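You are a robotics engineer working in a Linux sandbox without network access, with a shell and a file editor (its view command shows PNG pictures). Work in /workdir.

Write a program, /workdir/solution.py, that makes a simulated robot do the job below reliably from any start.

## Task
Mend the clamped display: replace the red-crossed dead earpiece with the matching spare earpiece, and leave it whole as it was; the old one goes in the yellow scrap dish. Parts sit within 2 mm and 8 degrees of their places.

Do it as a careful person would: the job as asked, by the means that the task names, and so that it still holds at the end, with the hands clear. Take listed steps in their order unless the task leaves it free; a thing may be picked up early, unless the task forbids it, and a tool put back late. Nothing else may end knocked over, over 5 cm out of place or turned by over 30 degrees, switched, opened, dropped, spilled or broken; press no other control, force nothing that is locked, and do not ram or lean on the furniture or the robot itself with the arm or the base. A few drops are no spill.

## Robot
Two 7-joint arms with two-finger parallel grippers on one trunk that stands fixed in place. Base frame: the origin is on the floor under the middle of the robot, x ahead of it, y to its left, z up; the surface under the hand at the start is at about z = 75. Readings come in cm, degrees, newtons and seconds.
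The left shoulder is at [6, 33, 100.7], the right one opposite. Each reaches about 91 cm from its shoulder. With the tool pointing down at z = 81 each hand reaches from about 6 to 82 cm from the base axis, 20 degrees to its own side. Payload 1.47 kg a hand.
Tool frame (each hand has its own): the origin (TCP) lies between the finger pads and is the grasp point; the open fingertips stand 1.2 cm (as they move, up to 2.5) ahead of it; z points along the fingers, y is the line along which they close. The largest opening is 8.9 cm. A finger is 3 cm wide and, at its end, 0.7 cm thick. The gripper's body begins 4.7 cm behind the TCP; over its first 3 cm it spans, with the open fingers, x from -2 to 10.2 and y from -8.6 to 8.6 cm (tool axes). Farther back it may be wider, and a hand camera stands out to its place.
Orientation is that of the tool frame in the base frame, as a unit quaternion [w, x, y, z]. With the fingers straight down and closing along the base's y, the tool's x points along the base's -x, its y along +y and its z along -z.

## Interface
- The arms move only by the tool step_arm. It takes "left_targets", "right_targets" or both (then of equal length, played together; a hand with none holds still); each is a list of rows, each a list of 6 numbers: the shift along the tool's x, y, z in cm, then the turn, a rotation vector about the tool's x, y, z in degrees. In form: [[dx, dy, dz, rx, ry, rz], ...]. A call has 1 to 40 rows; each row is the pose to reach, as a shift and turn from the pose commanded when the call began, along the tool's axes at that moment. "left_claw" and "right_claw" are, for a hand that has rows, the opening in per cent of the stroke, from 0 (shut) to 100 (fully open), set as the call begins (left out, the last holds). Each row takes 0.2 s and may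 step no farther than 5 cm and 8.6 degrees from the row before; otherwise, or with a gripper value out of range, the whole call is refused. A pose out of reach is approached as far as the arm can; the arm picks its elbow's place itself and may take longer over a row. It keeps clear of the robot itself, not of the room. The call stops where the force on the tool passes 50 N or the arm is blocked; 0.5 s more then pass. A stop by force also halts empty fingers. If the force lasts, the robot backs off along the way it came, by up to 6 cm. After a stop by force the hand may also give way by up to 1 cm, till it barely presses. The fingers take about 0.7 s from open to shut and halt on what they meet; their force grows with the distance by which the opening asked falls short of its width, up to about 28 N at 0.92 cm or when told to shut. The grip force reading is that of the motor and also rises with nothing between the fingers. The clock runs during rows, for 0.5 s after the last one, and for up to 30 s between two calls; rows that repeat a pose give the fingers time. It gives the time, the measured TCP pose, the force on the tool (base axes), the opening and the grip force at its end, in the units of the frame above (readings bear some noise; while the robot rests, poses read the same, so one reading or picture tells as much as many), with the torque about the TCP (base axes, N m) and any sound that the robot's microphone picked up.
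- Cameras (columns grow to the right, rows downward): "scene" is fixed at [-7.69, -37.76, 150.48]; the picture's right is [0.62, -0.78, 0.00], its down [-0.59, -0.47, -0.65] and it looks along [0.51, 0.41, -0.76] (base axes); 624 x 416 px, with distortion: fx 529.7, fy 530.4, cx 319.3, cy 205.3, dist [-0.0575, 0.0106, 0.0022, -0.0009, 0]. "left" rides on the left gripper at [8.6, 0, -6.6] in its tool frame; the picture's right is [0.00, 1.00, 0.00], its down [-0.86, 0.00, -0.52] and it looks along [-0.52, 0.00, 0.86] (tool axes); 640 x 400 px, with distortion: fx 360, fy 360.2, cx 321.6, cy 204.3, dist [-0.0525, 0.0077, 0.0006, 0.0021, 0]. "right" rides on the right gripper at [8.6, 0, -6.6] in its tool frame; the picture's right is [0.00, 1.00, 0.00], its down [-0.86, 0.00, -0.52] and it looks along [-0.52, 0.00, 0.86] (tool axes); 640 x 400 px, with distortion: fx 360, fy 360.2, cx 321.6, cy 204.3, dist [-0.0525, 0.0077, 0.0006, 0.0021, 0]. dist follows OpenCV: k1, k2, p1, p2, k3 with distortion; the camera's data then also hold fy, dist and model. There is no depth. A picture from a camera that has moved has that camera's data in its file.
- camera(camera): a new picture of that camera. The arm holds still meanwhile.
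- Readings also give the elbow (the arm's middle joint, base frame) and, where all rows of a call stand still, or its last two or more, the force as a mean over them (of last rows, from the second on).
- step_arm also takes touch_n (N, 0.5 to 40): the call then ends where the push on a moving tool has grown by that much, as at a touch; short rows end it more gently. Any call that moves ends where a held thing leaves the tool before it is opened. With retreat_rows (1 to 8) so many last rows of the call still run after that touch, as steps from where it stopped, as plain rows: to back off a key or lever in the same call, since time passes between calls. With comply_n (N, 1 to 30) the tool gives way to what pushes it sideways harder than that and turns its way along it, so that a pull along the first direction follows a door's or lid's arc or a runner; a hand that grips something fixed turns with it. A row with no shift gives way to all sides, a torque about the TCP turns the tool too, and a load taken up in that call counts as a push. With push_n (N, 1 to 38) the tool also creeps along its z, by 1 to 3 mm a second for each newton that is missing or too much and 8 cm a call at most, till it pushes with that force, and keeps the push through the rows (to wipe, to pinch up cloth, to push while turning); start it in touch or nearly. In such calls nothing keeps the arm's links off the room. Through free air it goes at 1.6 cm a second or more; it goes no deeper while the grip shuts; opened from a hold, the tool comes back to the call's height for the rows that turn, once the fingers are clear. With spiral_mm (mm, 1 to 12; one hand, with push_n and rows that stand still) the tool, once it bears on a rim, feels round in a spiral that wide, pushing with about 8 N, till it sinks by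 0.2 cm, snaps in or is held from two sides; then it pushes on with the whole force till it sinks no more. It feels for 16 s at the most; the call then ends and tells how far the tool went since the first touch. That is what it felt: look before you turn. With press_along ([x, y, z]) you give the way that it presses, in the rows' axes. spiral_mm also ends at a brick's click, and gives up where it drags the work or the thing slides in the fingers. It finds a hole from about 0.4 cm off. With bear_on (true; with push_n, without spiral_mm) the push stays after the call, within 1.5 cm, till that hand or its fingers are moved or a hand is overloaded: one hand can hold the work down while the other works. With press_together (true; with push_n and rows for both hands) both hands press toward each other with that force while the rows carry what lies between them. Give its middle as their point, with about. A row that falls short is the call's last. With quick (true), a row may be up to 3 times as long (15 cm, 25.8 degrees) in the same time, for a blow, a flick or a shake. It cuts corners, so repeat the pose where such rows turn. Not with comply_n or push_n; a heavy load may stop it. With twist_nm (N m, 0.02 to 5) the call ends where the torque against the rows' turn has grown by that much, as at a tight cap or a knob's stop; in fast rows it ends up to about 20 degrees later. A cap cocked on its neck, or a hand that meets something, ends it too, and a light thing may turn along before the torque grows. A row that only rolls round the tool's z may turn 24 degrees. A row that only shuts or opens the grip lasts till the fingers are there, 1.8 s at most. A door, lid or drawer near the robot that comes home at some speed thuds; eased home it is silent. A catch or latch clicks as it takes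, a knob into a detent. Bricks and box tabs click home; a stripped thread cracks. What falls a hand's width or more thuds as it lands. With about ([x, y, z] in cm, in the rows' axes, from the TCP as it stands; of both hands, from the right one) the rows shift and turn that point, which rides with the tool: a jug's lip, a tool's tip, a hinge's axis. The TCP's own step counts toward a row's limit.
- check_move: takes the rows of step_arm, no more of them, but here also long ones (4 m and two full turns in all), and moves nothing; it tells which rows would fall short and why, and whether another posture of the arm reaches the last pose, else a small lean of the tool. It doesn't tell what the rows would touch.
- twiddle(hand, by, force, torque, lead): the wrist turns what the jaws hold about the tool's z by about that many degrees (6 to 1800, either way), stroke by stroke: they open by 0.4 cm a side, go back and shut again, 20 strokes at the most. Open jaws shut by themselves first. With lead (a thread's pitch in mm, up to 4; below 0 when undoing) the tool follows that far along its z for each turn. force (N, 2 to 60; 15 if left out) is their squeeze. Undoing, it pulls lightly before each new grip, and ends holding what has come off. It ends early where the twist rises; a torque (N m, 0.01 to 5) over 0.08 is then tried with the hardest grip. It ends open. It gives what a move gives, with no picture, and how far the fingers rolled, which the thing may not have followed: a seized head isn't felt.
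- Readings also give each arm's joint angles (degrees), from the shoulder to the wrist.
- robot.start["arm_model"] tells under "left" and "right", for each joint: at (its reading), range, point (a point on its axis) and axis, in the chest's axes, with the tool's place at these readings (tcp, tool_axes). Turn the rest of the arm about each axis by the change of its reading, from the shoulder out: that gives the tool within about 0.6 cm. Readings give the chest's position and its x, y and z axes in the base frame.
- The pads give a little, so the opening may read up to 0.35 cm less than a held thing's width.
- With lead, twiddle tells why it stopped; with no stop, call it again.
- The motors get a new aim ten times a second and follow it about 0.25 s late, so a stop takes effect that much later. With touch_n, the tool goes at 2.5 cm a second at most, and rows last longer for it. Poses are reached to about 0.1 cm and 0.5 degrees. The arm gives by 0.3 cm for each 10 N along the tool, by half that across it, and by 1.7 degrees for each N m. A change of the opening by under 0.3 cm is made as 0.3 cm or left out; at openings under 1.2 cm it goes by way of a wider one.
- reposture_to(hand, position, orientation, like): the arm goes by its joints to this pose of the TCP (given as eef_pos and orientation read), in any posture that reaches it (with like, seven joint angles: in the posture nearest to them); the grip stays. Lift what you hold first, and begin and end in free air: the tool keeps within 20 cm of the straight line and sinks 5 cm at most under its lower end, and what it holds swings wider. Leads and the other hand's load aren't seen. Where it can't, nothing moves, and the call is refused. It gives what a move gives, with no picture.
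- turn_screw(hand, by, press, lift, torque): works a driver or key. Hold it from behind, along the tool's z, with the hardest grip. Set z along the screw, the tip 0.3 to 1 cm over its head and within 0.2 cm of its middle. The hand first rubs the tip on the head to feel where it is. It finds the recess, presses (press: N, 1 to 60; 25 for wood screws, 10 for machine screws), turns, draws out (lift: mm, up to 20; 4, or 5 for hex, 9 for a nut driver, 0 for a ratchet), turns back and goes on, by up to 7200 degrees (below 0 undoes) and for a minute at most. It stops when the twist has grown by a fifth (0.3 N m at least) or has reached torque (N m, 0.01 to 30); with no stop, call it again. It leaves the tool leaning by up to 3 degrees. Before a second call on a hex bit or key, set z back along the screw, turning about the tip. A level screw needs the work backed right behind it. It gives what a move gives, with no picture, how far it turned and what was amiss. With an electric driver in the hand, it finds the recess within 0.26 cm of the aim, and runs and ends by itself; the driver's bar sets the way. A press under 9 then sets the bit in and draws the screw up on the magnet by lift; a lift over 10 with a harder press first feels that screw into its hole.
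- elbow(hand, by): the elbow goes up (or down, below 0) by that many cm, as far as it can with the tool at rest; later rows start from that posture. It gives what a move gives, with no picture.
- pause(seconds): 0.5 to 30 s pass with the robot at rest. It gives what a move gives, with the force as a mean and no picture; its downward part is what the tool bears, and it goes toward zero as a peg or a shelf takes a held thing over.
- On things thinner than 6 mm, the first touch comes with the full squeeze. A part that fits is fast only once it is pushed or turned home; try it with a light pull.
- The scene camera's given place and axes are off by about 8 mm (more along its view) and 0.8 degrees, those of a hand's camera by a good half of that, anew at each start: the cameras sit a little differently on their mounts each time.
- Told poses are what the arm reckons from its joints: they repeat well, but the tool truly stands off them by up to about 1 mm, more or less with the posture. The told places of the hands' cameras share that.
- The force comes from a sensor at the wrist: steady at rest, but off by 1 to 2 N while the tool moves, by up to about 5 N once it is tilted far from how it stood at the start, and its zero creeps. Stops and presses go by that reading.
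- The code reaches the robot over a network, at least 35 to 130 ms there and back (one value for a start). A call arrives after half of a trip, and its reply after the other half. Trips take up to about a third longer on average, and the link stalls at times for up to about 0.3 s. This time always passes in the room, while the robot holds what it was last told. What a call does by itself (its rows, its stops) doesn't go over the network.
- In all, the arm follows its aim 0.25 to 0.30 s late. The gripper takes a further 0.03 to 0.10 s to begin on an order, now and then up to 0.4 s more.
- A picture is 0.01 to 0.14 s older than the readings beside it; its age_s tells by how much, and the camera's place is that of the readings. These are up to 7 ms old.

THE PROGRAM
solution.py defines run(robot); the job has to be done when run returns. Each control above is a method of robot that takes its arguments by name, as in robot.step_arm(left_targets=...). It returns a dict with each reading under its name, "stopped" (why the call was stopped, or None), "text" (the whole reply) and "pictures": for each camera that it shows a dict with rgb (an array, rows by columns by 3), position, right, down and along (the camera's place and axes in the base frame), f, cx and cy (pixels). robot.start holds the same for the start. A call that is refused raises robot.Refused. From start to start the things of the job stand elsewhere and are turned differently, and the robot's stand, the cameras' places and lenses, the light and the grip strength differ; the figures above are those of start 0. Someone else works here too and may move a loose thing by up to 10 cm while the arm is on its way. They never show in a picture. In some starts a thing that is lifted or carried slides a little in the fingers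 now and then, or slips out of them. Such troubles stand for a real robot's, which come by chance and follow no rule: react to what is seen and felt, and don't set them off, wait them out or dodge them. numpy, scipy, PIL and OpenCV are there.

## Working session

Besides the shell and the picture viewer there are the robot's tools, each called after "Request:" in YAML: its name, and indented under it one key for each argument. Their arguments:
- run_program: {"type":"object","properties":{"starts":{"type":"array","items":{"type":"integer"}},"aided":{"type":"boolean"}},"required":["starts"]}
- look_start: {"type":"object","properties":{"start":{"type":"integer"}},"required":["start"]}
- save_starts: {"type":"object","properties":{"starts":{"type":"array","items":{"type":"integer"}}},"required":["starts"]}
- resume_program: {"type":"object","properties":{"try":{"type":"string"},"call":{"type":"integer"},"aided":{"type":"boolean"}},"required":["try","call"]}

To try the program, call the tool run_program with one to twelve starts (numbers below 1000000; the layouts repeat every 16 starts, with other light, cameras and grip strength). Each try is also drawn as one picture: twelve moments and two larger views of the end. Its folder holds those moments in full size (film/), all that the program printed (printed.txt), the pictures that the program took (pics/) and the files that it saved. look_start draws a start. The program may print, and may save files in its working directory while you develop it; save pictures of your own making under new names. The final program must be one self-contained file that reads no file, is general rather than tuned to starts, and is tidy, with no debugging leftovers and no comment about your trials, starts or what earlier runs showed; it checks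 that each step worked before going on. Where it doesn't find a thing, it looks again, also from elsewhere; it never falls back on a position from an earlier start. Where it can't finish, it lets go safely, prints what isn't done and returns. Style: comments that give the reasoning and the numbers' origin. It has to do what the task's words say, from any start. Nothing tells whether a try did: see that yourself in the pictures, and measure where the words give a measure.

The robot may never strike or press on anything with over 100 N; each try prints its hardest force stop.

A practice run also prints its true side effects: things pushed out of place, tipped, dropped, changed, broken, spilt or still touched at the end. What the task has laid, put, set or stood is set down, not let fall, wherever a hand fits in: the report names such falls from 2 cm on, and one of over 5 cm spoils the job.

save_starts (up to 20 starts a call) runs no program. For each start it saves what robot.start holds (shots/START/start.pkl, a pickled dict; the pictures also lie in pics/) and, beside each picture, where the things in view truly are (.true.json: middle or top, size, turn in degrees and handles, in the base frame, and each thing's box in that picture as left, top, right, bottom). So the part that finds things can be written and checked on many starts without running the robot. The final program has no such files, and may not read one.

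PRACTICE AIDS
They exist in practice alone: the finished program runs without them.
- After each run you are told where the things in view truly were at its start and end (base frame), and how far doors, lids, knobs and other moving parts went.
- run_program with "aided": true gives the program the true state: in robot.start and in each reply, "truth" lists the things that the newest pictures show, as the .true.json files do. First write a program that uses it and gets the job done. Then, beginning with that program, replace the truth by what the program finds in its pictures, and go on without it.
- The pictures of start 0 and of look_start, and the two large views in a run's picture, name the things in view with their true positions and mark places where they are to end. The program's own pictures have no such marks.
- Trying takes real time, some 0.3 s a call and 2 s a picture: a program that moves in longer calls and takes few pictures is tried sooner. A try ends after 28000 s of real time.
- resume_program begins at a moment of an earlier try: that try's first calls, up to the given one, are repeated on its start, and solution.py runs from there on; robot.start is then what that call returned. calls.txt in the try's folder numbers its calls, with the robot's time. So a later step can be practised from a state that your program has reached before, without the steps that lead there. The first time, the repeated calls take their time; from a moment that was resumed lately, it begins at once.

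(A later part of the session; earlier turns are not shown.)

Request:
run_program:
  starts: [1112,2113,3114,4115,5116,6117,7118,8119,9120,10121,11122,12123]

```text
start 1112: the program ran to its end; ended at 237 s after 178 calls; force stops 0; side effects: none; picture: runs/029_start1112/film.png
truly, at the start (base frame, cm): matching spare earpiece middle [42.2, -5.1, 76.2], turned -91.0 degrees; earpiece bracket middle [53.2, -3.0, 77.1], turned -90.0 degrees; red-crossed dead earpiece middle [54.4, -4.0, 76.9], turned -90.0 degrees; yellow scrap dish top [55.0, -22.8, 75.4], turned -90.0 degrees; broad spare earpiece middle [42.2, 0.5, 76.2], turned -91.0 degrees; red spares mat middle [42.1, -7.0, 75.5], turned -91.0 degrees; narrow spare earpiece middle [42.2, -10.2, 76.2], turned -91.0 degrees; yellow scrap dish middle [55.0, -22.8, 75.8], turned -90.0 degrees; curing button middle [67.0, -29.0, 81.3], slid to -0.0 (shut 0.0, open 0.2); glue brush middle [62.0, 8.8, 75.4], turned -90.0 degrees; glue pot lid middle [63.8, -15.3, 76.6], turned -90.0 degrees; test button middle [64.5, 17.5, 77.3], slid to -0.0 (shut 0.0, open 0.2); logic board middle [63.5, -1.0, 75.1], turned -86.0 degrees; ultraviolet glue pot middle [63.8, -15.3, 75.9], turned -90.0 degrees; cleaner start button middle [67.6, -13.5, 78.3], slid to -0.0 (shut 0.0, open 0.2); cleaner lid middle [73.3, -8.5, 86.7], turned to -0.0 degrees (shut 0.0, open 105.0)
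truly, at the end (base frame, cm): matching spare earpiece middle [54.4, -4.0, 76.9], turned -90.0 degrees; earpiece bracket middle [53.2, -3.0, 77.1], turned -90.0 degrees; red-crossed dead earpiece middle [55.0, -22.8, 75.6], turned -89.0 degrees; yellow scrap dish top [55.0, -22.8, 75.4], turned -90.0 degrees; broad spare earpiece middle [42.2, 0.5, 76.2], turned -91.0 degrees; logic board middle [63.5, -1.0, 75.1], turned -86.0 degrees; logic board middle [63.5, -8.5, 75.1], turned -95.0 degrees; red spares mat middle [42.1, -7.0, 75.5], turned -91.0 degrees; narrow spare earpiece middle [42.2, -10.2, 76.2], turned -91.0 degrees; cleaner lid middle [73.3, -8.5, 86.7], turned to -0.0 degrees (shut 0.0, open 105.0); glue pot lid middle [63.8, -15.3, 76.6], turned -90.0 degrees; glue brush middle [62.0, 8.8, 75.4], turned -90.0 degrees; cleaner start button middle [67.6, -13.5, 78.3], slid to -0.0 (shut 0.0, open 0.2); ultraviolet glue pot middle [63.8, -15.3, 75.9], turned -90.0 degrees; ultrasonic cleaner middle [73.5, -8.5, 80.7], turned -90.0 degrees; charging pad middle [69.5, 8.2, 75.5], turned -90.0 degrees
truly, parts that move: curing button slides from 0 (shut) to 2 (open) mm: -0 at the start, -0 to -0 on the way, -0 at the end; test button slides from 0 (shut) to 2 (open) mm: -0 at the start, -0 to -0 on the way, -0 at the end; cleaner start button slides from 0 (shut) to 2 (open) mm: -0 at the start, -0 to -0 on the way, -0 at the end; cleaner lid turns from 0 (shut) to 105 (open) degrees: -0 at the start, -0 to -0 on the way, -0 at the end; heat dial turns from 0 (shut) to 180 (open) degrees: 0 at the start, 0 to 0 on the way, 0 at the end; curing drawer slides from 0 (shut) to 150 (open) mm: 0 at the start, 0 to 0 on the way, 0 at the end
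The earpiece is replaced.

start 2113: the program ran to its end; ended at 279 s after 203 calls; force stops 0; side effects: none; picture: runs/029_start2113/film.png
truly, at the start (base frame, cm): matching spare earpiece middle [31.9, -1.2, 76.2], turned -85.0 degrees; earpiece bracket middle [43.2, -3.0, 77.1], turned -90.0 degrees; red-crossed dead earpiece middle [44.4, -4.0, 76.9], turned -90.0 degrees; yellow scrap dish top [34.1, -29.4, 75.4], turned -79.0 degrees; test button middle [54.5, 17.5, 77.3], slid to -0.0 (shut 0.0, open 0.2); glue brush middle [52.0, 8.8, 75.4], turned -90.0 degrees; charging pad middle [59.5, 8.2, 75.5], turned -90.0 degrees; cleaner lid middle [63.3, -8.5, 86.7], turned to -0.0 degrees (shut 0.0, open 105.0); curing button middle [57.0, -29.0, 81.3], slid to -0.0 (shut 0.0, open 0.2); logic board middle [53.5, -1.0, 75.1], turned -86.0 degrees; speaker tester middle [57.5, 20.5, 76.3], turned -90.0 degrees; broad spare earpiece middle [31.2, 4.4, 76.2], turned -85.0 degrees; yellow scrap dish middle [34.1, -29.4, 75.8], turned -79.0 degrees; logic board middle [53.5, -8.5, 75.1], turned -95.0 degrees; ultrasonic cleaner middle [63.5, -8.5, 80.7], turned -90.0 degrees; heat dial middle [55.3, 31.4, 77.9], turned to 0.0 degrees (shut 0.0, open 180.0)
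truly, at the end (base frame, cm): matching spare earpiece middle [44.4, -4.0, 76.9], turned -90.0 degrees; earpiece bracket middle [43.2, -3.0, 77.1], turned -90.0 degrees; red-crossed dead earpiece middle [34.3, -29.5, 75.6], turned -79.0 degrees; yellow scrap dish top [34.1, -29.4, 75.4], turned -79.0 degrees; logic board middle [53.5, -1.0, 75.1], turned -86.0 degrees; red spares mat middle [31.9, -3.1, 75.5], turned -85.0 degrees; logic board middle [53.5, -8.5, 75.1], turned -95.0 degrees; cleaner lid middle [63.3, -8.5, 86.7], turned to -0.0 degrees (shut 0.0, open 105.0); broad spare earpiece middle [31.2, 4.4, 76.2], turned -85.0 degrees; glue pot lid middle [53.8, -15.3, 76.6], turned -90.0 degrees; glue brush middle [52.0, 8.8, 75.4], turned -90.0 degrees; cleaner start button middle [57.6, -13.5, 78.3], slid to -0.0 (shut 0.0, open 0.2); ultraviolet glue pot middle [53.8, -15.3, 75.9], turned -90.0 degrees; ultrasonic cleaner middle [63.5, -8.5, 80.7], turned -90.0 degrees; charging pad middle [59.5, 8.2, 75.5], turned -90.0 degrees; test button middle [54.5, 17.5, 77.3], slid to -0.0 (shut 0.0, open 0.2)
truly, parts that move: test button slides from 0 (shut) to 2 (open) mm: -0 at the start, -0 to -0 on the way, -0 at the end; cleaner lid turns from 0 (shut) to 105 (open) degrees: -0 at the start, -0 to -0 on the way, -0 at the end; curing button slides from 0 (shut) to 2 (open) mm: -0 at the start, -0 to -0 on the way, -0 at the end; heat dial turns from 0 (shut) to 180 (open) degrees: 0 at the start, 0 to 0 on the way, 0 at the end; curing drawer slides from 0 (shut) to 150 (open) mm: 0 at the start, 0 to 0 on the way, 0 at the end; cleaner start button slides from 0 (shut) to 2 (open) mm: -0 at the start, -0 to -0 on the way, -0 at the end
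The earpiece is replaced.

start 3114: the program ran to its end; ended at 248 s after 179 calls; force stops 0; side effects: none; picture: runs/029_start3114/film.png
truly, at the start (base frame, cm): matching spare earpiece middle [32.9, -9.3, 76.2], turned -91.0 degrees; earpiece bracket middle [43.2, -8.0, 77.1], turned -90.0 degrees; red-crossed dead earpiece middle [44.4, -9.0, 76.9], turned -90.0 degrees; yellow scrap dish top [38.6, -29.1, 75.4], turned -65.0 degrees; yellow scrap dish middle [38.6, -29.1, 75.8], turned -65.0 degrees; curing button middle [57.0, -34.0, 81.3], slid to -0.0 (shut 0.0, open 0.2); broad spare earpiece middle [32.8, -3.6, 76.2], turned -91.0 degrees; glue brush middle [52.0, 3.8, 75.4], turned -90.0 degrees; test button middle [54.5, 12.5, 77.3], slid to -0.0 (shut 0.0, open 0.2); cleaner lid middle [63.3, -13.5, 86.7], turned to -0.0 degrees (shut 0.0, open 105.0); red spares mat middle [32.7, -11.1, 75.5], turned -91.0 degrees; narrow spare earpiece middle [32.9, -14.4, 76.2], turned -91.0 degrees; logic board middle [53.5, -6.0, 75.1], turned -86.0 degrees; glue pot lid middle [53.8, -20.3, 76.6], turned -90.0 degrees; charging pad middle [59.5, 3.2, 75.5], turned -90.0 degrees; ultraviolet glue pot middle [53.8, -20.3, 75.9], turned -90.0 degrees
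truly, at the end (base frame, cm): matching spare earpiece middle [44.4, -9.0, 76.9], turned -90.0 degrees; earpiece bracket middle [43.2, -8.0, 77.1], turned -90.0 degrees; red-crossed dead earpiece middle [38.7, -29.1, 75.6], turned -64.0 degrees; yellow scrap dish top [38.6, -29.1, 75.4], turned -65.0 degrees; broad spare earpiece middle [32.8, -3.6, 76.2], turned -91.0 degrees; logic board middle [53.5, -6.0, 75.1], turned -86.0 degrees; red spares mat middle [32.7, -11.1, 75.5], turned -91.0 degrees; narrow spare earpiece middle [32.9, -14.4, 76.2], turned -91.0 degrees; logic board middle [53.5, -13.5, 75.1], turned -95.0 degrees; cleaner lid middle [63.3, -13.5, 86.7], turned to -0.0 degrees (shut 0.0, open 105.0); glue pot lid middle [53.8, -20.3, 76.6], turned -90.0 degrees; glue brush middle [52.0, 3.8, 75.4], turned -90.0 degrees; cleaner start button middle [57.6, -18.5, 78.3], slid to -0.0 (shut 0.0, open 0.2); ultraviolet glue pot middle [53.8, -20.3, 75.9], turned -90.0 degrees; ultrasonic cleaner middle [63.5, -13.5, 80.7], turned -90.0 degrees; charging pad middle [59.5, 3.2, 75.5], turned -90.0 degrees
truly, parts that move: curing button slides from 0 (shut) to 2 (open) mm: -0 at the start, -0 to -0 on the way, -0 at the end; test button slides from 0 (shut) to 2 (open) mm: -0 at the start, -0 to -0 on the way, -0 at the end; cleaner lid turns from 0 (shut) to 105 (open) degrees: -0 at the start, -0 to -0 on the way, -0 at the end; heat dial turns from 0 (shut) to 180 (open) degrees: 0 at the start, 0 to 0 on the way, 0 at the end; heating plate switch turns from -9 (shut) to 9 (open) degrees: -9 at the start, -9 to -9 on the way, -9 at the end; curing drawer slides from 0 (shut) to 150 (open) mm: 0 at the start, 0 to 0 on the way, 0 at the end; cleaner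 start button slides from 0 (shut) to 2 (open) mm: -0 at the start, -0 to -0 on the way, -0 at the end
The earpiece is replaced.

start 4115: the program ran to its end; ended at 250 s after 174 calls; force stops 0; side effects: none; picture: runs/029_start4115/film.png
truly, at the start (base frame, cm): matching spare earpiece middle [32.8, -0.3, 76.2], turned -92.0 degrees; earpiece bracket middle [43.2, -3.0, 77.1], turned -90.0 degrees; red-crossed dead earpiece middle [44.4, -4.0, 76.9], turned -90.0 degrees; yellow scrap dish top [44.3, -25.4, 75.4], turned -81.0 degrees; curing button middle [57.0, -29.0, 81.3], slid to -0.0 (shut 0.0, open 0.2); yellow scrap dish middle [44.3, -25.4, 75.8], turned -81.0 degrees; curing box middle [63.5, -25.5, 78.1], turned -90.0 degrees; curing drawer middle [60.4, -25.5, 76.5], slid to 0.0 (shut 0.0, open 15.0); yellow microfibre cloth middle [59.8, -41.2, 75.1], its own corners [[51.6, -33.3, 75.1], [51.9, -49.0, 75.1], [67.6, -49.0, 75.1], [67.3, -33.2, 75.1]], 100% lying open; glue pot lid middle [53.8, -15.3, 76.6], turned -90.0 degrees; test button middle [54.5, 17.5, 77.3], slid to -0.0 (shut 0.0, open 0.2); cleaner lid middle [63.3, -8.5, 86.7], turned to -0.0 degrees (shut 0.0, open 105.0); cleaner start button middle [57.6, -13.5, 78.3], slid to -0.0 (shut 0.0, open 0.2); ultraviolet glue pot middle [53.8, -15.3, 75.9], turned -90.0 degrees; glue brush middle [52.0, 8.8, 75.4], turned -90.0 degrees; charging pad middle [59.5, 8.2, 75.5], turned -90.0 degrees
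truly, at the end (base frame, cm): matching spare earpiece middle [44.4, -4.0, 76.9], turned -90.0 degrees; earpiece bracket middle [43.2, -3.0, 77.1], turned -89.0 degrees; red-crossed dead earpiece middle [44.3, -25.5, 75.6], turned -81.0 degrees; yellow scrap dish top [44.3, -25.4, 75.4], turned -81.0 degrees; narrow spare earpiece middle [32.7, -5.4, 76.2], turned -92.0 degrees; logic board middle [53.5, -1.0, 75.1], turned -86.0 degrees; red spares mat middle [32.6, -2.1, 75.5], turned -92.0 degrees; logic board middle [53.5, -8.5, 75.1], turned -95.0 degrees; cleaner lid middle [63.3, -8.5, 86.7], turned to -0.0 degrees (shut 0.0, open 105.0); broad spare earpiece middle [32.9, 5.4, 76.2], turned -92.0 degrees; glue pot lid middle [53.8, -15.3, 76.6], turned -90.0 degrees; glue brush middle [52.0, 8.8, 75.4], turned -90.0 degrees; cleaner start button middle [57.6, -13.5, 78.3], slid to -0.0 (shut 0.0, open 0.2); ultraviolet glue pot middle [53.8, -15.3, 75.9], turned -90.0 degrees; ultrasonic cleaner middle [63.5, -8.5, 80.7], turned -90.0 degrees; charging pad middle [59.5, 8.2, 75.5], turned -90.0 degrees
truly, parts that move: curing button slides from 0 (shut) to 2 (open) mm: -0 at the start, -0 to -0 on the way, -0 at the end; curing drawer slides from 0 (shut) to 150 (open) mm: 0 at the start, 0 to 0 on the way, 0 at the end; test button slides from 0 (shut) to 2 (open) mm: -0 at the start, -0 to -0 on the way, -0 at the end; cleaner lid turns from 0 (shut) to 105 (open) degrees: -0 at the start, -0 to -0 on the way, -0 at the end; cleaner start button slides from 0 (shut) to 2 (open) mm: -0 at the start, -0 to -0 on the way, -0 at the end; swabs drawer slides from 0 (shut) to 95 (open) mm: 0 at the start, 0 to 0 on the way, 0 at the end; cells drawer slides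 from 0 (shut) to 95 (open) mm: 0 at the start, 0 to 0 on the way, 0 at the end; spare drawer slides from 0 (shut) to 95 (open) mm: -0 at the start, -0 to -0 on the way, -0 at the end
The earpiece is replaced.

start 5116: the program ran to its end; ended at 267 s after 192 calls; force stops 0; side effects: none; picture: runs/029_start5116/film.png
truly, at the start (base frame, cm): matching spare earpiece middle [38.5, -5.0, 76.2], turned -95.0 degrees; earpiece bracket middle [48.2, -3.0, 77.1], turned -90.0 degrees; red-crossed dead earpiece middle [49.4, -4.0, 76.9], turned -90.0 degrees; yellow scrap dish top [36.3, -25.5, 75.4], turned -92.0 degrees; broad spare earpiece middle [38.8, 0.7, 76.2], turned -95.0 degrees; glue brush middle [57.0, 8.8, 75.4], turned -90.0 degrees; test button middle [59.5, 17.5, 77.3], slid to -0.0 (shut 0.0, open 0.2); speaker tester middle [62.5, 20.5, 76.3], turned -90.0 degrees; logic board middle [58.5, -1.0, 75.1], turned -86.0 degrees; red spares mat middle [38.2, -6.8, 75.5], turned -95.0 degrees; charging pad middle [64.5, 8.2, 75.5], turned -90.0 degrees; narrow spare earpiece middle [38.2, -10.1, 76.2], turned -95.0 degrees; yellow scrap dish middle [36.3, -25.5, 75.8], turned -92.0 degrees; heat dial middle [60.3, 31.4, 77.9], turned to 0.0 degrees (shut 0.0, open 180.0); cleaner lid middle [68.3, -8.5, 86.7], turned to -0.0 degrees (shut 0.0, open 105.0); logic board middle [58.5, -8.5, 75.1], turned -95.0 degrees
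truly, at the end (base frame, cm): matching spare earpiece middle [49.4, -4.0, 76.9], turned -90.0 degrees; earpiece bracket middle [48.2, -3.0, 77.1], turned -90.0 degrees; red-crossed dead earpiece middle [36.3, -25.5, 75.6], turned -92.0 degrees; yellow scrap dish top [36.3, -25.5, 75.4], turned -92.0 degrees; broad spare earpiece middle [38.8, 0.7, 76.2], turned -95.0 degrees; red spares mat middle [38.2, -6.8, 75.5], turned -95.0 degrees; logic board middle [58.5, -1.0, 75.1], turned -86.0 degrees; narrow spare earpiece middle [38.2, -10.1, 76.2], turned -95.0 degrees; logic board middle [58.5, -8.5, 75.1], turned -95.0 degrees; cleaner lid middle [68.3, -8.5, 86.7], turned to -0.0 degrees (shut 0.0, open 105.0); glue pot lid middle [58.8, -15.3, 76.6], turned -90.0 degrees; glue brush middle [57.0, 8.8, 75.4], turned -90.0 degrees; cleaner start button middle [62.6, -13.5, 78.3], slid to -0.0 (shut 0.0, open 0.2); ultraviolet glue pot middle [58.8, -15.3, 75.9], turned -90.0 degrees; ultrasonic cleaner middle [68.5, -8.5, 80.7], turned -90.0 degrees; charging pad middle [64.5, 8.2, 75.5], turned -90.0 degrees
truly, parts that move: test button slides from 0 (shut) to 2 (open) mm: -0 at the start, -0 to -0 on the way, -0 at the end; heat dial turns from 0 (shut) to 180 (open) degrees: 0 at the start, 0 to 0 on the way, 0 at the end; cleaner lid turns from 0 (shut) to 105 (open) degrees: -0 at the start, -0 to -0 on the way, -0 at the end; curing button slides from 0 (shut) to 2 (open) mm: -0 at the start, -0 to -0 on the way, -0 at the end; cleaner start button slides from 0 (shut) to 2 (open) mm: -0 at the start, -0 to -0 on the way, -0 at the end; curing drawer slides from 0 (shut) to 150 (open) mm: 0 at the start, 0 to 0 on the way, 0 at the end
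The earpiece is replaced.

start 6117: the program ran to its end; ended at 258 s after 185 calls; force stops 0; side effects: none; picture: runs/029_start6117/film.png
truly, at the start (base frame, cm): matching spare earpiece middle [32.8, -13.6, 76.2], turned -96.0 degrees; earpiece bracket middle [43.2, -13.0, 77.1], turned -90.0 degrees; red-crossed dead earpiece middle [44.4, -14.0, 76.9], turned -90.0 degrees; yellow scrap dish top [42.1, -42.3, 75.4], turned -68.0 degrees; curing button middle [57.0, -39.0, 81.3], slid to -0.0 (shut 0.0, open 0.2); yellow scrap dish middle [42.1, -42.3, 75.8], turned -68.0 degrees; broad spare earpiece middle [33.2, -7.9, 76.2], turned -96.0 degrees; curing drawer middle [60.4, -35.5, 76.5], slid to 0.0 (shut 0.0, open 15.0); curing box middle [63.5, -35.5, 78.1], turned -90.0 degrees; glue pot lid middle [53.8, -25.3, 76.6], turned -90.0 degrees; yellow microfibre cloth middle [59.8, -51.2, 75.1], its own corners [[51.6, -43.3, 75.1], [51.9, -59.0, 75.1], [67.6, -59.0, 75.1], [67.3, -43.2, 75.1]], 100% lying open; cleaner lid middle [63.3, -18.5, 86.7], turned to -0.0 degrees (shut 0.0, open 105.0); glue brush middle [52.0, -1.2, 75.4], turned -90.0 degrees; cleaner start button middle [57.6, -23.5, 78.3], slid to -0.0 (shut 0.0, open 0.2); ultraviolet glue pot middle [53.8, -25.3, 75.9], turned -90.0 degrees; red spares mat middle [32.4, -15.4, 75.5], turned -96.0 degrees
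truly, at the end (base frame, cm): matching spare earpiece middle [44.4, -14.0, 76.9], turned -91.0 degrees; earpiece bracket middle [43.2, -13.0, 77.1], turned -90.0 degrees; red-crossed dead earpiece middle [42.0, -42.2, 75.6], turned -67.0 degrees; yellow scrap dish top [42.1, -42.3, 75.4], turned -68.0 degrees; broad spare earpiece middle [33.2, -7.9, 76.2], turned -96.0 degrees; logic board middle [53.5, -11.0, 75.1], turned -86.0 degrees; red spares mat middle [32.4, -15.4, 75.5], turned -96.0 degrees; narrow spare earpiece middle [32.3, -18.7, 76.2], turned -96.0 degrees; logic board middle [53.5, -18.5, 75.1], turned -95.0 degrees; cleaner lid middle [63.3, -18.5, 86.7], turned to -0.0 degrees (shut 0.0, open 105.0); glue pot lid middle [53.8, -25.3, 76.6], turned -90.0 degrees; cleaner start button middle [57.6, -23.5, 78.3], slid to -0.0 (shut 0.0, open 0.2); glue brush middle [52.0, -1.2, 75.4], turned -90.0 degrees; ultraviolet glue pot middle [53.8, -25.3, 75.9], turned -90.0 degrees; ultrasonic cleaner middle [63.5, -18.5, 80.7], turned -90.0 degrees; charging pad middle [59.5, -1.8, 75.5], turned -90.0 degrees
truly, parts that move: curing button slides from 0 (shut) to 2 (open) mm: -0 at the start, -0 to -0 on the way, -0 at the end; curing drawer slides from 0 (shut) to 150 (open) mm: 0 at the start, 0 to 0 on the way, 0 at the end; cleaner lid turns from 0 (shut) to 105 (open) degrees: -0 at the start, -0 to -0 on the way, -0 at the end; cleaner start button slides from 0 (shut) to 2 (open) mm: -0 at the start, -0 to -0 on the way, -0 at the end; heating plate switch turns from -9 (shut) to 9 (open) degrees: -9 at the start, -9 to -9 on the way, -9 at the end; heat dial turns from 0 (shut) to 180 (open) degrees: 0 at the start, 0 to 0 on the way, 0 at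 the end; test button slides from 0 (shut) to 2 (open) mm: -0 at the start, -0 to -0 on the way, -0 at the end
The earpiece is replaced.

start 7118: the program ran to its end; ended at 248 s after 180 calls; force stops 0; side effects: none; picture: runs/029_start7118/film.png
truly, at the start (base frame, cm): matching spare earpiece middle [37.2, -2.0, 76.2], turned -93.0 degrees; earpiece bracket middle [48.2, -3.0, 77.1], turned -90.0 degrees; red-crossed dead earpiece middle [49.4, -4.0, 76.9], turned -90.0 degrees; yellow scrap dish top [41.1, -31.0, 75.4], turned -97.0 degrees; curing button middle [62.0, -29.0, 81.3], slid to -0.0 (shut 0.0, open 0.2); yellow scrap dish middle [41.1, -31.0, 75.8], turned -97.0 degrees; broad spare earpiece middle [37.4, 3.7, 76.2], turned -93.0 degrees; glue pot lid middle [58.8, -15.3, 76.6], turned -90.0 degrees; cleaner lid middle [68.3, -8.5, 86.7], turned to -0.0 degrees (shut 0.0, open 105.0); ultraviolet glue pot middle [58.8, -15.3, 75.9], turned -90.0 degrees; cleaner start button middle [62.6, -13.5, 78.3], slid to -0.0 (shut 0.0, open 0.2); red spares mat middle [37.0, -3.8, 75.5], turned -93.0 degrees; narrow spare earpiece middle [37.0, -7.1, 76.2], turned -93.0 degrees; curing drawer middle [65.4, -25.5, 76.5], slid to 0.0 (shut 0.0, open 15.0); curing box middle [68.5, -25.5, 78.1], turned -90.0 degrees; logic board middle [58.5, -8.5, 75.1], turned -95.0 degrees
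truly, at the end (base frame, cm): matching spare earpiece middle [49.4, -4.0, 76.9], turned -91.0 degrees; earpiece bracket middle [48.2, -3.0, 77.1], turned -90.0 degrees; red-crossed dead earpiece middle [41.1, -31.0, 75.6], turned -97.0 degrees; yellow scrap dish top [41.1, -31.0, 75.4], turned -97.0 degrees; logic board middle [58.5, -1.0, 75.1], turned -86.0 degrees; narrow spare earpiece middle [37.0, -7.1, 76.2], turned -93.0 degrees; red spares mat middle [37.0, -3.8, 75.5], turned -93.0 degrees; broad spare earpiece middle [37.4, 3.7, 76.2], turned -93.0 degrees; logic board middle [58.5, -8.5, 75.1], turned -95.0 degrees; cleaner lid middle [68.3, -8.5, 86.7], turned to -0.0 degrees (shut 0.0, open 105.0); glue pot lid middle [58.8, -15.3, 76.6], turned -90.0 degrees; glue brush middle [57.0, 8.8, 75.4], turned -90.0 degrees; cleaner start button middle [62.6, -13.5, 78.3], slid to -0.0 (shut 0.0, open 0.2); ultraviolet glue pot middle [58.8, -15.3, 75.9], turned -90.0 degrees; ultrasonic cleaner middle [68.5, -8.5, 80.7], turned -90.0 degrees; charging pad middle [64.5, 8.2, 75.5], turned -90.0 degrees
truly, parts that move: curing button slides from 0 (shut) to 2 (open) mm: -0 at the start, -0 to -0 on the way, -0 at the end; cleaner lid turns from 0 (shut) to 105 (open) degrees: -0 at the start, -0 to -0 on the way, -0 at the end; cleaner start button slides from 0 (shut) to 2 (open) mm: -0 at the start, -0 to -0 on the way, -0 at the end; curing drawer slides from 0 (shut) to 150 (open) mm: 0 at the start, 0 to 0 on the way, 0 at the end; heat dial turns from 0 (shut) to 180 (open) degrees: 0 at the start, 0 to 0 on the way, 0 at the end; test button slides from 0 (shut) to 2 (open) mm: -0 at the start, -0 to -0 on the way, -0 at the end
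The earpiece is replaced.

start 8119: the program ran to its end; ended at 236 s after 177 calls; force stops 0; side effects: none; picture: runs/029_start8119/film.png
truly, at the start (base frame, cm): matching spare earpiece middle [44.0, -0.3, 76.2], turned -92.0 degrees; earpiece bracket middle [53.2, -3.0, 77.1], turned -90.0 degrees; red-crossed dead earpiece middle [54.4, -4.0, 76.9], turned -90.0 degrees; yellow scrap dish top [53.8, -24.0, 75.4], turned -58.0 degrees; broad spare earpiece middle [44.1, 5.4, 76.2], turned -92.0 degrees; red spares mat middle [43.8, -2.1, 75.5], turned -92.0 degrees; narrow spare earpiece middle [43.9, -5.4, 76.2], turned -92.0 degrees; glue brush middle [62.0, 8.8, 75.4], turned -90.0 degrees; yellow scrap dish middle [53.8, -24.0, 75.8], turned -58.0 degrees; test button middle [64.5, 17.5, 77.3], slid to -0.0 (shut 0.0, open 0.2); logic board middle [63.5, -1.0, 75.1], turned -86.0 degrees; curing button middle [67.0, -29.0, 81.3], slid to -0.0 (shut 0.0, open 0.2); speaker tester middle [67.5, 20.5, 76.3], turned -90.0 degrees; glue pot lid middle [63.8, -15.3, 76.6], turned -90.0 degrees; charging pad middle [69.5, 8.2, 75.5], turned -90.0 degrees; ultraviolet glue pot middle [63.8, -15.3, 75.9], turned -90.0 degrees
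truly, at the end (base frame, cm): matching spare earpiece middle [54.4, -4.0, 76.9], turned -90.0 degrees; earpiece bracket middle [53.2, -3.0, 77.1], turned -90.0 degrees; red-crossed dead earpiece middle [53.8, -24.0, 75.6], turned -58.0 degrees; yellow scrap dish top [53.8, -24.0, 75.4], turned -58.0 degrees; narrow spare earpiece middle [43.9, -5.4, 76.2], turned -92.0 degrees; red spares mat middle [43.8, -2.1, 75.5], turned -92.0 degrees; logic board middle [63.5, -1.0, 75.1], turned -86.0 degrees; broad spare earpiece middle [44.1, 5.4, 76.2], turned -92.0 degrees; logic board middle [63.5, -8.5, 75.1], turned -95.0 degrees; cleaner lid middle [73.3, -8.5, 86.7], turned to -0.0 degrees (shut 0.0, open 105.0); glue pot lid middle [63.8, -15.3, 76.6], turned -90.0 degrees; glue brush middle [62.0, 8.8, 75.4], turned -90.0 degrees; cleaner start button middle [67.6, -13.5, 78.3], slid to -0.0 (shut 0.0, open 0.2); ultraviolet glue pot middle [63.8, -15.3, 75.9], turned -90.0 degrees; ultrasonic cleaner middle [73.5, -8.5, 80.7], turned -90.0 degrees; charging pad middle [69.5, 8.2, 75.5], turned -90.0 degrees
truly, parts that move: test button slides from 0 (shut) to 2 (open) mm: -0 at the start, -0 to -0 on the way, -0 at the end; curing button slides from 0 (shut) to 2 (open) mm: -0 at the start, -0 to -0 on the way, -0 at the end; cleaner start button slides from 0 (shut) to 2 (open) mm: -0 at the start, -0 to -0 on the way, -0 at the end; cleaner lid turns from 0 (shut) to 105 (open) degrees: -0 at the start, -0 to -0 on the way, -0 at the end; curing drawer slides from 0 (shut) to 150 (open) mm: 0 at the start, 0 to 0 on the way, 0 at the end
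The earpiece is replaced.

start 9120: the program ran to its end; ended at 238 s after 175 calls; force stops 0; side effects: none; picture: runs/029_start9120/film.png
truly, at the start (base frame, cm): matching spare earpiece middle [33.3, -7.1, 76.2], turned -100.0 degrees; earpiece bracket middle [43.2, -8.0, 77.1], turned -90.0 degrees; red-crossed dead earpiece middle [44.4, -9.0, 76.9], turned -90.0 degrees; yellow scrap dish top [36.3, -26.7, 75.4], turned -69.0 degrees; curing button middle [57.0, -34.0, 81.3], slid to -0.0 (shut 0.0, open 0.2); broad spare earpiece middle [34.1, -1.5, 76.2], turned -100.0 degrees; yellow scrap dish middle [36.3, -26.7, 75.8], turned -69.0 degrees; glue brush middle [52.0, 3.8, 75.4], turned -90.0 degrees; red spares mat middle [32.8, -8.9, 75.5], turned -100.0 degrees; test button middle [54.5, 12.5, 77.3], slid to -0.0 (shut 0.0, open 0.2); narrow spare earpiece middle [32.4, -12.1, 76.2], turned -100.0 degrees; logic board middle [53.5, -6.0, 75.1], turned -86.0 degrees; yellow microfibre cloth middle [59.8, -46.2, 75.1], its own corners [[51.6, -38.3, 75.1], [51.9, -54.0, 75.1], [67.6, -54.0, 75.1], [67.3, -38.2, 75.1]], 100% lying open; curing drawer middle [60.4, -30.5, 76.5], slid to 0.0 (shut 0.0, open 15.0); cleaner lid middle [63.3, -13.5, 86.7], turned to -0.0 degrees (shut 0.0, open 105.0); curing box middle [63.5, -30.5, 78.1], turned -90.0 degrees
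truly, at the end (base frame, cm): matching spare earpiece middle [44.4, -9.0, 76.9], turned -90.0 degrees; earpiece bracket middle [43.2, -8.0, 77.1], turned -90.0 degrees; red-crossed dead earpiece middle [36.4, -26.6, 75.6], turned -68.0 degrees; yellow scrap dish top [36.3, -26.7, 75.4], turned -69.0 degrees; broad spare earpiece middle [34.1, -1.5, 76.2], turned -100.0 degrees; narrow spare earpiece middle [32.4, -12.1, 76.2], turned -100.0 degrees; red spares mat middle [32.8, -8.9, 75.5], turned -100.0 degrees; logic board middle [53.5, -6.0, 75.1], turned -86.0 degrees; logic board middle [53.5, -13.5, 75.1], turned -95.0 degrees; cleaner lid middle [63.3, -13.5, 86.7], turned to -0.0 degrees (shut 0.0, open 105.0); glue pot lid middle [53.8, -20.3, 76.6], turned -90.0 degrees; glue brush middle [52.0, 3.8, 75.4], turned -90.0 degrees; cleaner start button middle [57.6, -18.5, 78.3], slid to -0.0 (shut 0.0, open 0.2); ultraviolet glue pot middle [53.8, -20.3, 75.9], turned -90.0 degrees; ultrasonic cleaner middle [63.5, -13.5, 80.7], turned -90.0 degrees; charging pad middle [59.5, 3.2, 75.5], turned -90.0 degrees
truly, parts that move: curing button slides from 0 (shut) to 2 (open) mm: -0 at the start, -0 to -0 on the way, -0 at the end; test button slides from 0 (shut) to 2 (open) mm: -0 at the start, -0 to -0 on the way, -0 at the end; curing drawer slides from 0 (shut) to 150 (open) mm: 0 at the start, 0 to 0 on the way, 0 at the end; cleaner lid turns from 0 (shut) to 105 (open) degrees: -0 at the start, -0 to -0 on the way, -0 at the end; heat dial turns from 0 (shut) to 180 (open) degrees: 0 at the start, 0 to 0 on the way, 0 at the end; cleaner start button slides from 0 (shut) to 2 (open) mm: -0 at the start, -0 to -0 on the way, -0 at the end; heating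 plate switch turns from -9 (shut) to 9 (open) degrees: -9 at the start, -9 to -9 on the way, -9 at the end
The earpiece is replaced.

start 10121: the program ran to its end; ended at 241 s after 178 calls; force stops 0; side effects: none; picture: runs/029_start10121/film.png
truly, at the start (base frame, cm): matching spare earpiece middle [37.2, 1.6, 76.2], turned -93.0 degrees; earpiece bracket middle [48.2, -3.0, 77.1], turned -90.0 degrees; red-crossed dead earpiece middle [49.4, -4.0, 76.9], turned -90.0 degrees; yellow scrap dish top [50.1, -25.6, 75.4], turned -65.0 degrees; glue brush middle [57.0, 8.8, 75.4], turned -90.0 degrees; test button middle [59.5, 17.5, 77.3], slid to -0.0 (shut 0.0, open 0.2); cleaner lid middle [68.3, -8.5, 86.7], turned to -0.0 degrees (shut 0.0, open 105.0); broad spare earpiece middle [37.4, 7.2, 76.2], turned -93.0 degrees; charging pad middle [64.5, 8.2, 75.5], turned -90.0 degrees; logic board middle [58.5, -1.0, 75.1], turned -86.0 degrees; speaker tester middle [62.5, 20.5, 76.3], turned -90.0 degrees; red spares mat middle [37.0, -0.3, 75.5], turned -93.0 degrees; narrow spare earpiece middle [37.0, -3.5, 76.2], turned -93.0 degrees; yellow scrap dish middle [50.1, -25.6, 75.8], turned -65.0 degrees; logic board middle [58.5, -8.5, 75.1], turned -95.0 degrees; ultrasonic cleaner middle [68.5, -8.5, 80.7], turned -90.0 degrees
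truly, at the end (base frame, cm): matching spare earpiece middle [49.4, -4.0, 76.9], turned -90.0 degrees; earpiece bracket middle [48.2, -3.0, 77.1], turned -90.0 degrees; red-crossed dead earpiece middle [50.2, -25.6, 75.6], turned -64.0 degrees; yellow scrap dish top [50.1, -25.6, 75.4], turned -65.0 degrees; narrow spare earpiece middle [37.0, -3.5, 76.2], turned -93.0 degrees; logic board middle [58.5, -1.0, 75.1], turned -86.0 degrees; red spares mat middle [37.0, -0.3, 75.5], turned -93.0 degrees; logic board middle [58.5, -8.5, 75.1], turned -95.0 degrees; cleaner lid middle [68.3, -8.5, 86.7], turned to -0.0 degrees (shut 0.0, open 105.0); broad spare earpiece middle [37.4, 7.2, 76.2], turned -93.0 degrees; glue pot lid middle [58.8, -15.3, 76.6], turned -90.0 degrees; glue brush middle [57.0, 8.8, 75.4], turned -90.0 degrees; cleaner start button middle [62.6, -13.5, 78.3], slid to -0.0 (shut 0.0, open 0.2); ultraviolet glue pot middle [58.8, -15.3, 75.9], turned -90.0 degrees; ultrasonic cleaner middle [68.5, -8.5, 80.7], turned -90.0 degrees; charging pad middle [64.5, 8.2, 75.5], turned -90.0 degrees
truly, parts that move: test button slides from 0 (shut) to 2 (open) mm: -0 at the start, -0 to -0 on the way, -0 at the end; cleaner lid turns from 0 (shut) to 105 (open) degrees: -0 at the start, -0 to -0 on the way, -0 at the end; curing button slides from 0 (shut) to 2 (open) mm: -0 at the start, -0 to -0 on the way, -0 at the end; cleaner start button slides from 0 (shut) to 2 (open) mm: -0 at the start, -0 to -0 on the way, -0 at the end; heat dial turns from 0 (shut) to 180 (open) degrees: 0 at the start, 0 to 0 on the way, 0 at the end; curing drawer slides from 0 (shut) to 150 (open) mm: 0 at the start, 0 to 0 on the way, 0 at the end
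The earpiece is replaced.

start 11122: the program ran to its end; ended at 239 s after 174 calls; force stops 0; side effects: none; picture: runs/029_start11122/film.png
truly, at the start (base frame, cm): matching spare earpiece middle [43.3, -15.5, 76.2], turned -86.0 degrees; earpiece bracket middle [53.2, -13.0, 77.1], turned -90.0 degrees; red-crossed dead earpiece middle [54.4, -14.0, 76.9], turned -90.0 degrees; yellow scrap dish top [49.2, -41.2, 75.4], turned -112.0 degrees; yellow scrap dish middle [49.2, -41.2, 75.8], turned -112.0 degrees; curing button middle [67.0, -39.0, 81.3], slid to -0.0 (shut 0.0, open 0.2); narrow spare earpiece middle [43.7, -20.6, 76.2], turned -86.0 degrees; broad spare earpiece middle [42.7, -9.9, 76.2], turned -86.0 degrees; yellow microfibre cloth middle [69.8, -51.2, 75.1], its own corners [[61.6, -43.3, 75.1], [61.9, -59.0, 75.1], [77.6, -59.0, 75.1], [77.3, -43.2, 75.1]], 100% lying open; new screen middle [33.7, -70.7, 75.1], turned 180.0 degrees; curing drawer middle [70.4, -35.5, 76.5], slid to 0.0 (shut 0.0, open 15.0); glue pot lid middle [63.8, -25.3, 76.6], turned -90.0 degrees; ultraviolet glue pot middle [63.8, -25.3, 75.9], turned -90.0 degrees; curing box middle [73.5, -35.5, 78.1], turned -90.0 degrees; red spares mat middle [43.3, -17.3, 75.5], turned -86.0 degrees; cleaner start button middle [67.6, -23.5, 78.3], slid to -0.0 (shut 0.0, open 0.2)
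truly, at the end (base frame, cm): matching spare earpiece middle [54.4, -14.0, 76.9], turned -90.0 degrees; earpiece bracket middle [53.2, -13.0, 77.1], turned -90.0 degrees; red-crossed dead earpiece middle [49.2, -41.3, 75.6], turned -112.0 degrees; yellow scrap dish top [49.2, -41.2, 75.4], turned -112.0 degrees; broad spare earpiece middle [42.7, -9.9, 76.2], turned -86.0 degrees; logic board middle [63.5, -11.0, 75.1], turned -86.0 degrees; red spares mat middle [43.3, -17.3, 75.5], turned -86.0 degrees; narrow spare earpiece middle [43.7, -20.6, 76.2], turned -86.0 degrees; logic board middle [63.5, -18.5, 75.1], turned -95.0 degrees; cleaner lid middle [73.3, -18.5, 86.7], turned to -0.0 degrees (shut 0.0, open 105.0); glue pot lid middle [63.8, -25.3, 76.6], turned -90.0 degrees; glue brush middle [62.0, -1.2, 75.4], turned -90.0 degrees; cleaner start button middle [67.6, -23.5, 78.3], slid to -0.0 (shut 0.0, open 0.2); ultraviolet glue pot middle [63.8, -25.3, 75.9], turned -90.0 degrees; ultrasonic cleaner middle [73.5, -18.5, 80.7], turned -90.0 degrees; charging pad middle [69.5, -1.8, 75.5], turned -90.0 degrees
truly, parts that move: curing button slides from 0 (shut) to 2 (open) mm: -0 at the start, -0 to -0 on the way, -0 at the end; curing drawer slides from 0 (shut) to 150 (open) mm: 0 at the start, 0 to 0 on the way, 0 at the end; cleaner start button slides from 0 (shut) to 2 (open) mm: -0 at the start, -0 to -0 on the way, -0 at the end; cleaner lid turns from 0 (shut) to 105 (open) degrees: -0 at the start, -0 to -0 on the way, -0 at the end; test button slides from 0 (shut) to 2 (open) mm: -0 at the start, -0 to -0 on the way, -0 at the end
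The earpiece is replaced.

start 12123: the program ran to its end; ended at 238 s after 179 calls; force stops 0; side effects: none; picture: runs/029_start12123/film.png
truly, at the start (base frame, cm): matching spare earpiece middle [52.2, -2.9, 76.2], turned -92.0 degrees; selfie camera middle [62.4, -3.0, 77.0], turned -90.0 degrees; earpiece bracket middle [63.2, -3.0, 77.1], turned -90.0 degrees; red-crossed dead earpiece middle [64.4, -4.0, 76.9], turned -90.0 degrees; yellow scrap dish top [54.2, -21.7, 75.4], turned -76.0 degrees; broad spare earpiece middle [52.3, 2.8, 76.2], turned -92.0 degrees; yellow scrap dish middle [54.2, -21.7, 75.8], turned -76.0 degrees; red spares mat middle [52.0, -4.7, 75.5], turned -92.0 degrees; narrow spare earpiece middle [52.1, -8.0, 76.2], turned -92.0 degrees; glue brush middle [72.0, 8.8, 75.4], turned -90.0 degrees; test button middle [74.5, 17.5, 77.3], slid to -0.0 (shut 0.0, open 0.2); curing button middle [77.0, -29.0, 81.3], slid to -0.0 (shut 0.0, open 0.2); logic board middle [73.5, -1.0, 75.1], turned -86.0 degrees; glue pot lid middle [73.8, -15.3, 76.6], turned -90.0 degrees; speaker tester middle [77.5, 20.5, 76.3], turned -90.0 degrees; heat dial middle [75.3, 31.4, 77.9], turned to 0.0 degrees (shut 0.0, open 180.0)
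truly, at the end (base frame, cm): matching spare earpiece middle [64.4, -4.0, 76.9], turned -91.0 degrees; selfie camera middle [62.4, -3.0, 77.0], turned -90.0 degrees; earpiece bracket middle [63.2, -3.0, 77.1], turned -90.0 degrees; red-crossed dead earpiece middle [54.2, -21.6, 75.6], turned -75.0 degrees; yellow scrap dish top [54.2, -21.7, 75.4], turned -76.0 degrees; logic board middle [73.5, -1.0, 75.1], turned -86.0 degrees; narrow spare earpiece middle [52.1, -8.0, 76.2], turned -92.0 degrees; broad spare earpiece middle [52.3, 2.8, 76.2], turned -92.0 degrees; red spares mat middle [52.0, -4.7, 75.5], turned -92.0 degrees; logic board middle [73.5, -8.5, 75.1], turned -95.0 degrees; cleaner lid middle [83.3, -8.5, 86.7], turned to -0.0 degrees (shut 0.0, open 105.0); glue pot lid middle [73.8, -15.3, 76.6], turned -90.0 degrees; glue brush middle [72.0, 8.8, 75.4], turned -90.0 degrees; cleaner start button middle [77.6, -13.5, 78.3], slid to -0.0 (shut 0.0, open 0.2); ultraviolet glue pot middle [73.8, -15.3, 75.9], turned -90.0 degrees; ultrasonic cleaner middle [83.5, -8.5, 80.7], turned -90.0 degrees
truly, parts that move: test button slides from 0 (shut) to 2 (open) mm: -0 at the start, -0 to -0 on the way, -0 at the end; curing button slides from 0 (shut) to 2 (open) mm: -0 at the start, -0 to -0 on the way, -0 at the end; heat dial turns from 0 (shut) to 180 (open) degrees: 0 at the start, 0 to 0 on the way, 0 at the end; cleaner start button slides from 0 (shut) to 2 (open) mm: -0 at the start, -0 to -0 on the way, -0 at the end; cleaner lid turns from 0 (shut) to 105 (open) degrees: -0 at the start, -0 to -0 on the way, -0 at the end; curing drawer slides from 0 (shut) to 150 (open) mm: 0 at the start, 0 to 0 on the way, 0 at the end
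The earpiece is replaced.
```

```bash
cd /workdir; python3 tmp/sum.py 'runs/029*' | cut -c1-230; echo; grep -h 'check_grip' -A12 runs/0{18,28,29}*/log.txt | grep -A12 'check_grip' | grep 'check_grip\|< measure' | cut -c1-120 | awk '/check_grip/{g=$6} /measure/{print $3, g, $(NF-3)}' | tr -d '<' | sort | awk '{split($2,a,",");split($3,b,","); if($1=="spare") print a[1], b[1]}' | sort -n | tr '\n' ';'
```

```text
029_start10121 picks 6 pics 44 seats ['-0.02,0.01,0.01', '0.02,0.00,-0.04', '0.02,-0.01,0.01'] grips ['-0.62', '2.46', '0.02'] low ['scr0.84', 'mpare0.74'] OK
       [install bracket] none [0.71 0.7  0.69 0.67]
029_start1112 picks 6 pics 42 seats ['-0.01,0.02,0.02', '-0.00,-0.01,-0.01', '0.00,-0.01,0.01'] grips ['-0.61', '2.52', '0.05'] low ['scr0.86', 'scr0.89', 'mcket0.71', 'bra0.85'] OK
029_start11122 picks 6 pics 42 seats ['-0.03,0.03,-0.01', '0.02,-0.00,-0.04', '0.01,-0.01,0.01'] grips ['-0.63', '2.40', '0.03'] low [] OK
029_start12123 picks 6 pics 42 seats ['-0.01,-0.00,0.00', '0.01,-0.01,-0.03', '0.01,-0.02,-0.01'] grips ['-0.61', '2.54', '0.03'] low [] OK
029_start2113 picks 7 pics 48 seats ['0.01,0.00,-0.00', '0.01,-0.01,-0.03', '0.01,-0.00,-0.00'] grips ['-0.41', '-0.67', '2.50', '0.08'] low ['sel0.87', 'sel0.87'] OK
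029_start3114 picks 6 pics 42 seats ['-0.04,-0.00,0.02', '-0.00,-0.01,-0.02', '0.05,-0.01,-0.05'] grips ['-0.63', '2.47', '0.02'] low ['sel0.87', 'sel0.87', 'mlfie0.69'] OK
029_start4115 picks 6 pics 42 seats ['-0.02,-0.00,-0.00', '0.01,-0.02,-0.03', '0.03,-0.01,-0.03'] grips ['-0.65', '2.51', '0.01'] low ['scr0.89', 'sel0.87', 'bra0.88'] OK
029_start5116 picks 6 pics 43 seats ['-0.01,0.01,0.01', '0.03,-0.02,-0.05', '0.04,-0.00,-0.05'] grips ['-0.56', '2.53', '0.05'] low ['sel0.87'] OK
       [find_clamp] none [0.45 0.37 0.36 0.34]
029_start6117 picks 6 pics 43 seats ['0.01,-0.00,0.01', '-0.02,0.00,-0.02', '0.04,-0.02,-0.02'] grips ['-0.48', '2.45', '0.04'] low ['cla0.8', 'scr0.88', 'mlfie0.74', 'mlfie0.76', 'sel0.87'] OK
       [scrap] none [0.74 0.72 0.72 0.67]
       [install spare] none [0.74 0.72 0.72 0.72]
029_start7118 picks 6 pics 42 seats ['-0.02,0.02,0.01', '0.00,-0.02,-0.02', '0.02,-0.01,-0.00'] grips ['-0.66', '2.50', '-0.06'] low ['mpare0.79'] OK
029_start8119 picks 6 pics 42 seats ['-0.00,0.01,-0.03', '0.02,-0.01,-0.03', '0.02,-0.02,-0.03'] grips ['-0.70', '2.50', '-0.01'] low ['scr0.89', 'sel0.87', 'mcket0.77'] OK
029_start9120 picks 6 pics 42 seats ['-0.02,0.03,-0.00', '-0.00,-0.02,-0.01', '0.03,-0.00,-0.01'] grips ['-0.66', '2.48', '0.03'] low ['cla0.75', 'mpare0.75'] OK
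```

```bash
cd /workdir; for s in 029_start2113 029_start6117 028_start105; do echo $s; grep -v '^      [0-9]\|^    pic\|^    clamp\|detect\|< find' runs/$s/log.txt | sed -n '/install spare/,/install selfie/p' | cut -c1-140|grep -v 'carry\|put'; done; echo; grep -n 'None' runs/029_start6117/log.txt | grep detect; grep -n -B12 -A14 'detect bracket None' runs/029_start10121/log.txt | grep -v ' n[0-9]' | cut -c1-130
```

```text
029_start2113
>> install spare earpiece
  < measure spare earpiece = <-12.56,2.66,-0.83 y5.2 r0.2 p-0.4>
    share 1.0
  < pick spare earpiece <-12.56,2.66,-0.83 y5.2 r0.2 p-0.4> = True in_hand <-0.65,0.00,-0.01 y0.0 r0.0 p-0.5>
  < check_grip  = None in_hand <-0.41,0.02,-0.13 y-0.1 r0.0 p-1.1>
    share 0.88
  < measure spare earpiece = <-0.22,0.03,0.14 y0.0 r0.3 p2.6>
    share 1.0
  < measure spare earpiece = <-0.21,0.02,0.13 y0.0 r0.1 p2.6>
    share 1.0
  < pick spare earpiece <-0.21,0.02,0.13 y0.0 r0.1 p2.6> = True in_hand <-0.67,0.00,-0.00 y0.0 r0.0 p2.5>
  < check_grip  = None in_hand <-0.67,0.00,-0.00 y0.0 r0.0 p2.5>
    share 0.8
  < measure spare earpiece = <0.01,0.00,-0.00 y0.2 r0.1 p0.0>
    share 1.0
  < install spare earpiece = None
>> install selfie camera
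029_start6117
>> install spare earpiece
  < measure spare earpiece = <-11.59,0.49,-0.67 y-5.9 r-0.0 p0.3>
    share 1.0
  < pick spare earpiece <-11.59,0.49,-0.67 y-5.9 r-0.0 p0.3> = True in_hand <-0.70,0.00,0.05 y0.0 r0.0 p-0.2>
  < check_grip  = None in_hand <-0.48,0.00,0.03 y-0.0 r0.0 p-0.8>
    share 0.86
  < measure spare earpiece = <0.01,-0.00,0.01 y-0.9 r0.0 p0.1>
    share 1.0
  < install spare earpiece = None
>> install selfie camera
028_start105
>> install spare earpiece
  < measure spare earpiece = <-12.16,5.65,-0.77 y-3.5 r-0.5 p-0.1>
    share 0.9
  < pick spare earpiece <-12.16,5.65,-0.77 y-3.5 r-0.5 p-0.1> = True in_hand <-0.69,0.00,0.04 y0.0 r0.0 p0.3>
  < check_grip  = None in_hand <-0.48,0.04,-0.03 y-0.1 r-0.1 p-0.1>
    share 0.86
  < measure spare earpiece = <-0.02,-0.00,-0.00 y-0.2 r0.1 p-0.2>
    share 1.0
  < install spare earpiece = None
>> install selfie camera

114:    detect selfie camera None [0.74 0.72 0.72 0.67]
159:    detect selfie camera None [0.74 0.72 0.72 0.72]
261-    pic 35
262-    clamp <48.27,-3.01,76.73 y0.2 r0.2 p-0.6> 0.94
263-  < measure selfie camera = <0.02,0.00,-0.04 y0.5 r-0.0 p0.5>
264-    share 1.0
265-  < press selfie camera = True
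266-  < install selfie camera = None
267->> install bracket
270-    pic 36
271-    clamp <48.27,-3.01,76.73 y0.2 r0.2 p-0.6> 0.0
272:    detect bracket None [0.71 0.7  0.69 0.67]
274-    pic 37
275-    clamp <48.40,-3.01,76.59 y0.3 r0.2 p-0.7> 0.95
276-    detect bracket <2.78,13.89,-1.25 y35.2 r-0.1 p0.9> [1.   1.   0.78 0.71]
277-  < scan bracket = <2.78,13.89,-1.25 y35.2 r-0.1 p0.9>
279-    pic 38
280-    clamp <48.40,-3.01,76.59 y0.3 r0.2 p-0.7> 0.0
281-    detect bracket <2.91,13.95,-1.82 y35.4 r1.1 p-0.4> [1.   1.   0.48 0.43]
282-  < find bracket = view <2.91,13.95,-1.82 y35.4 r1.1 p-0.4>
285-    pic 39
286-    clamp <48.40,-3.01,76.59 y0.3 r0.2 p-0.7> 0.0
```

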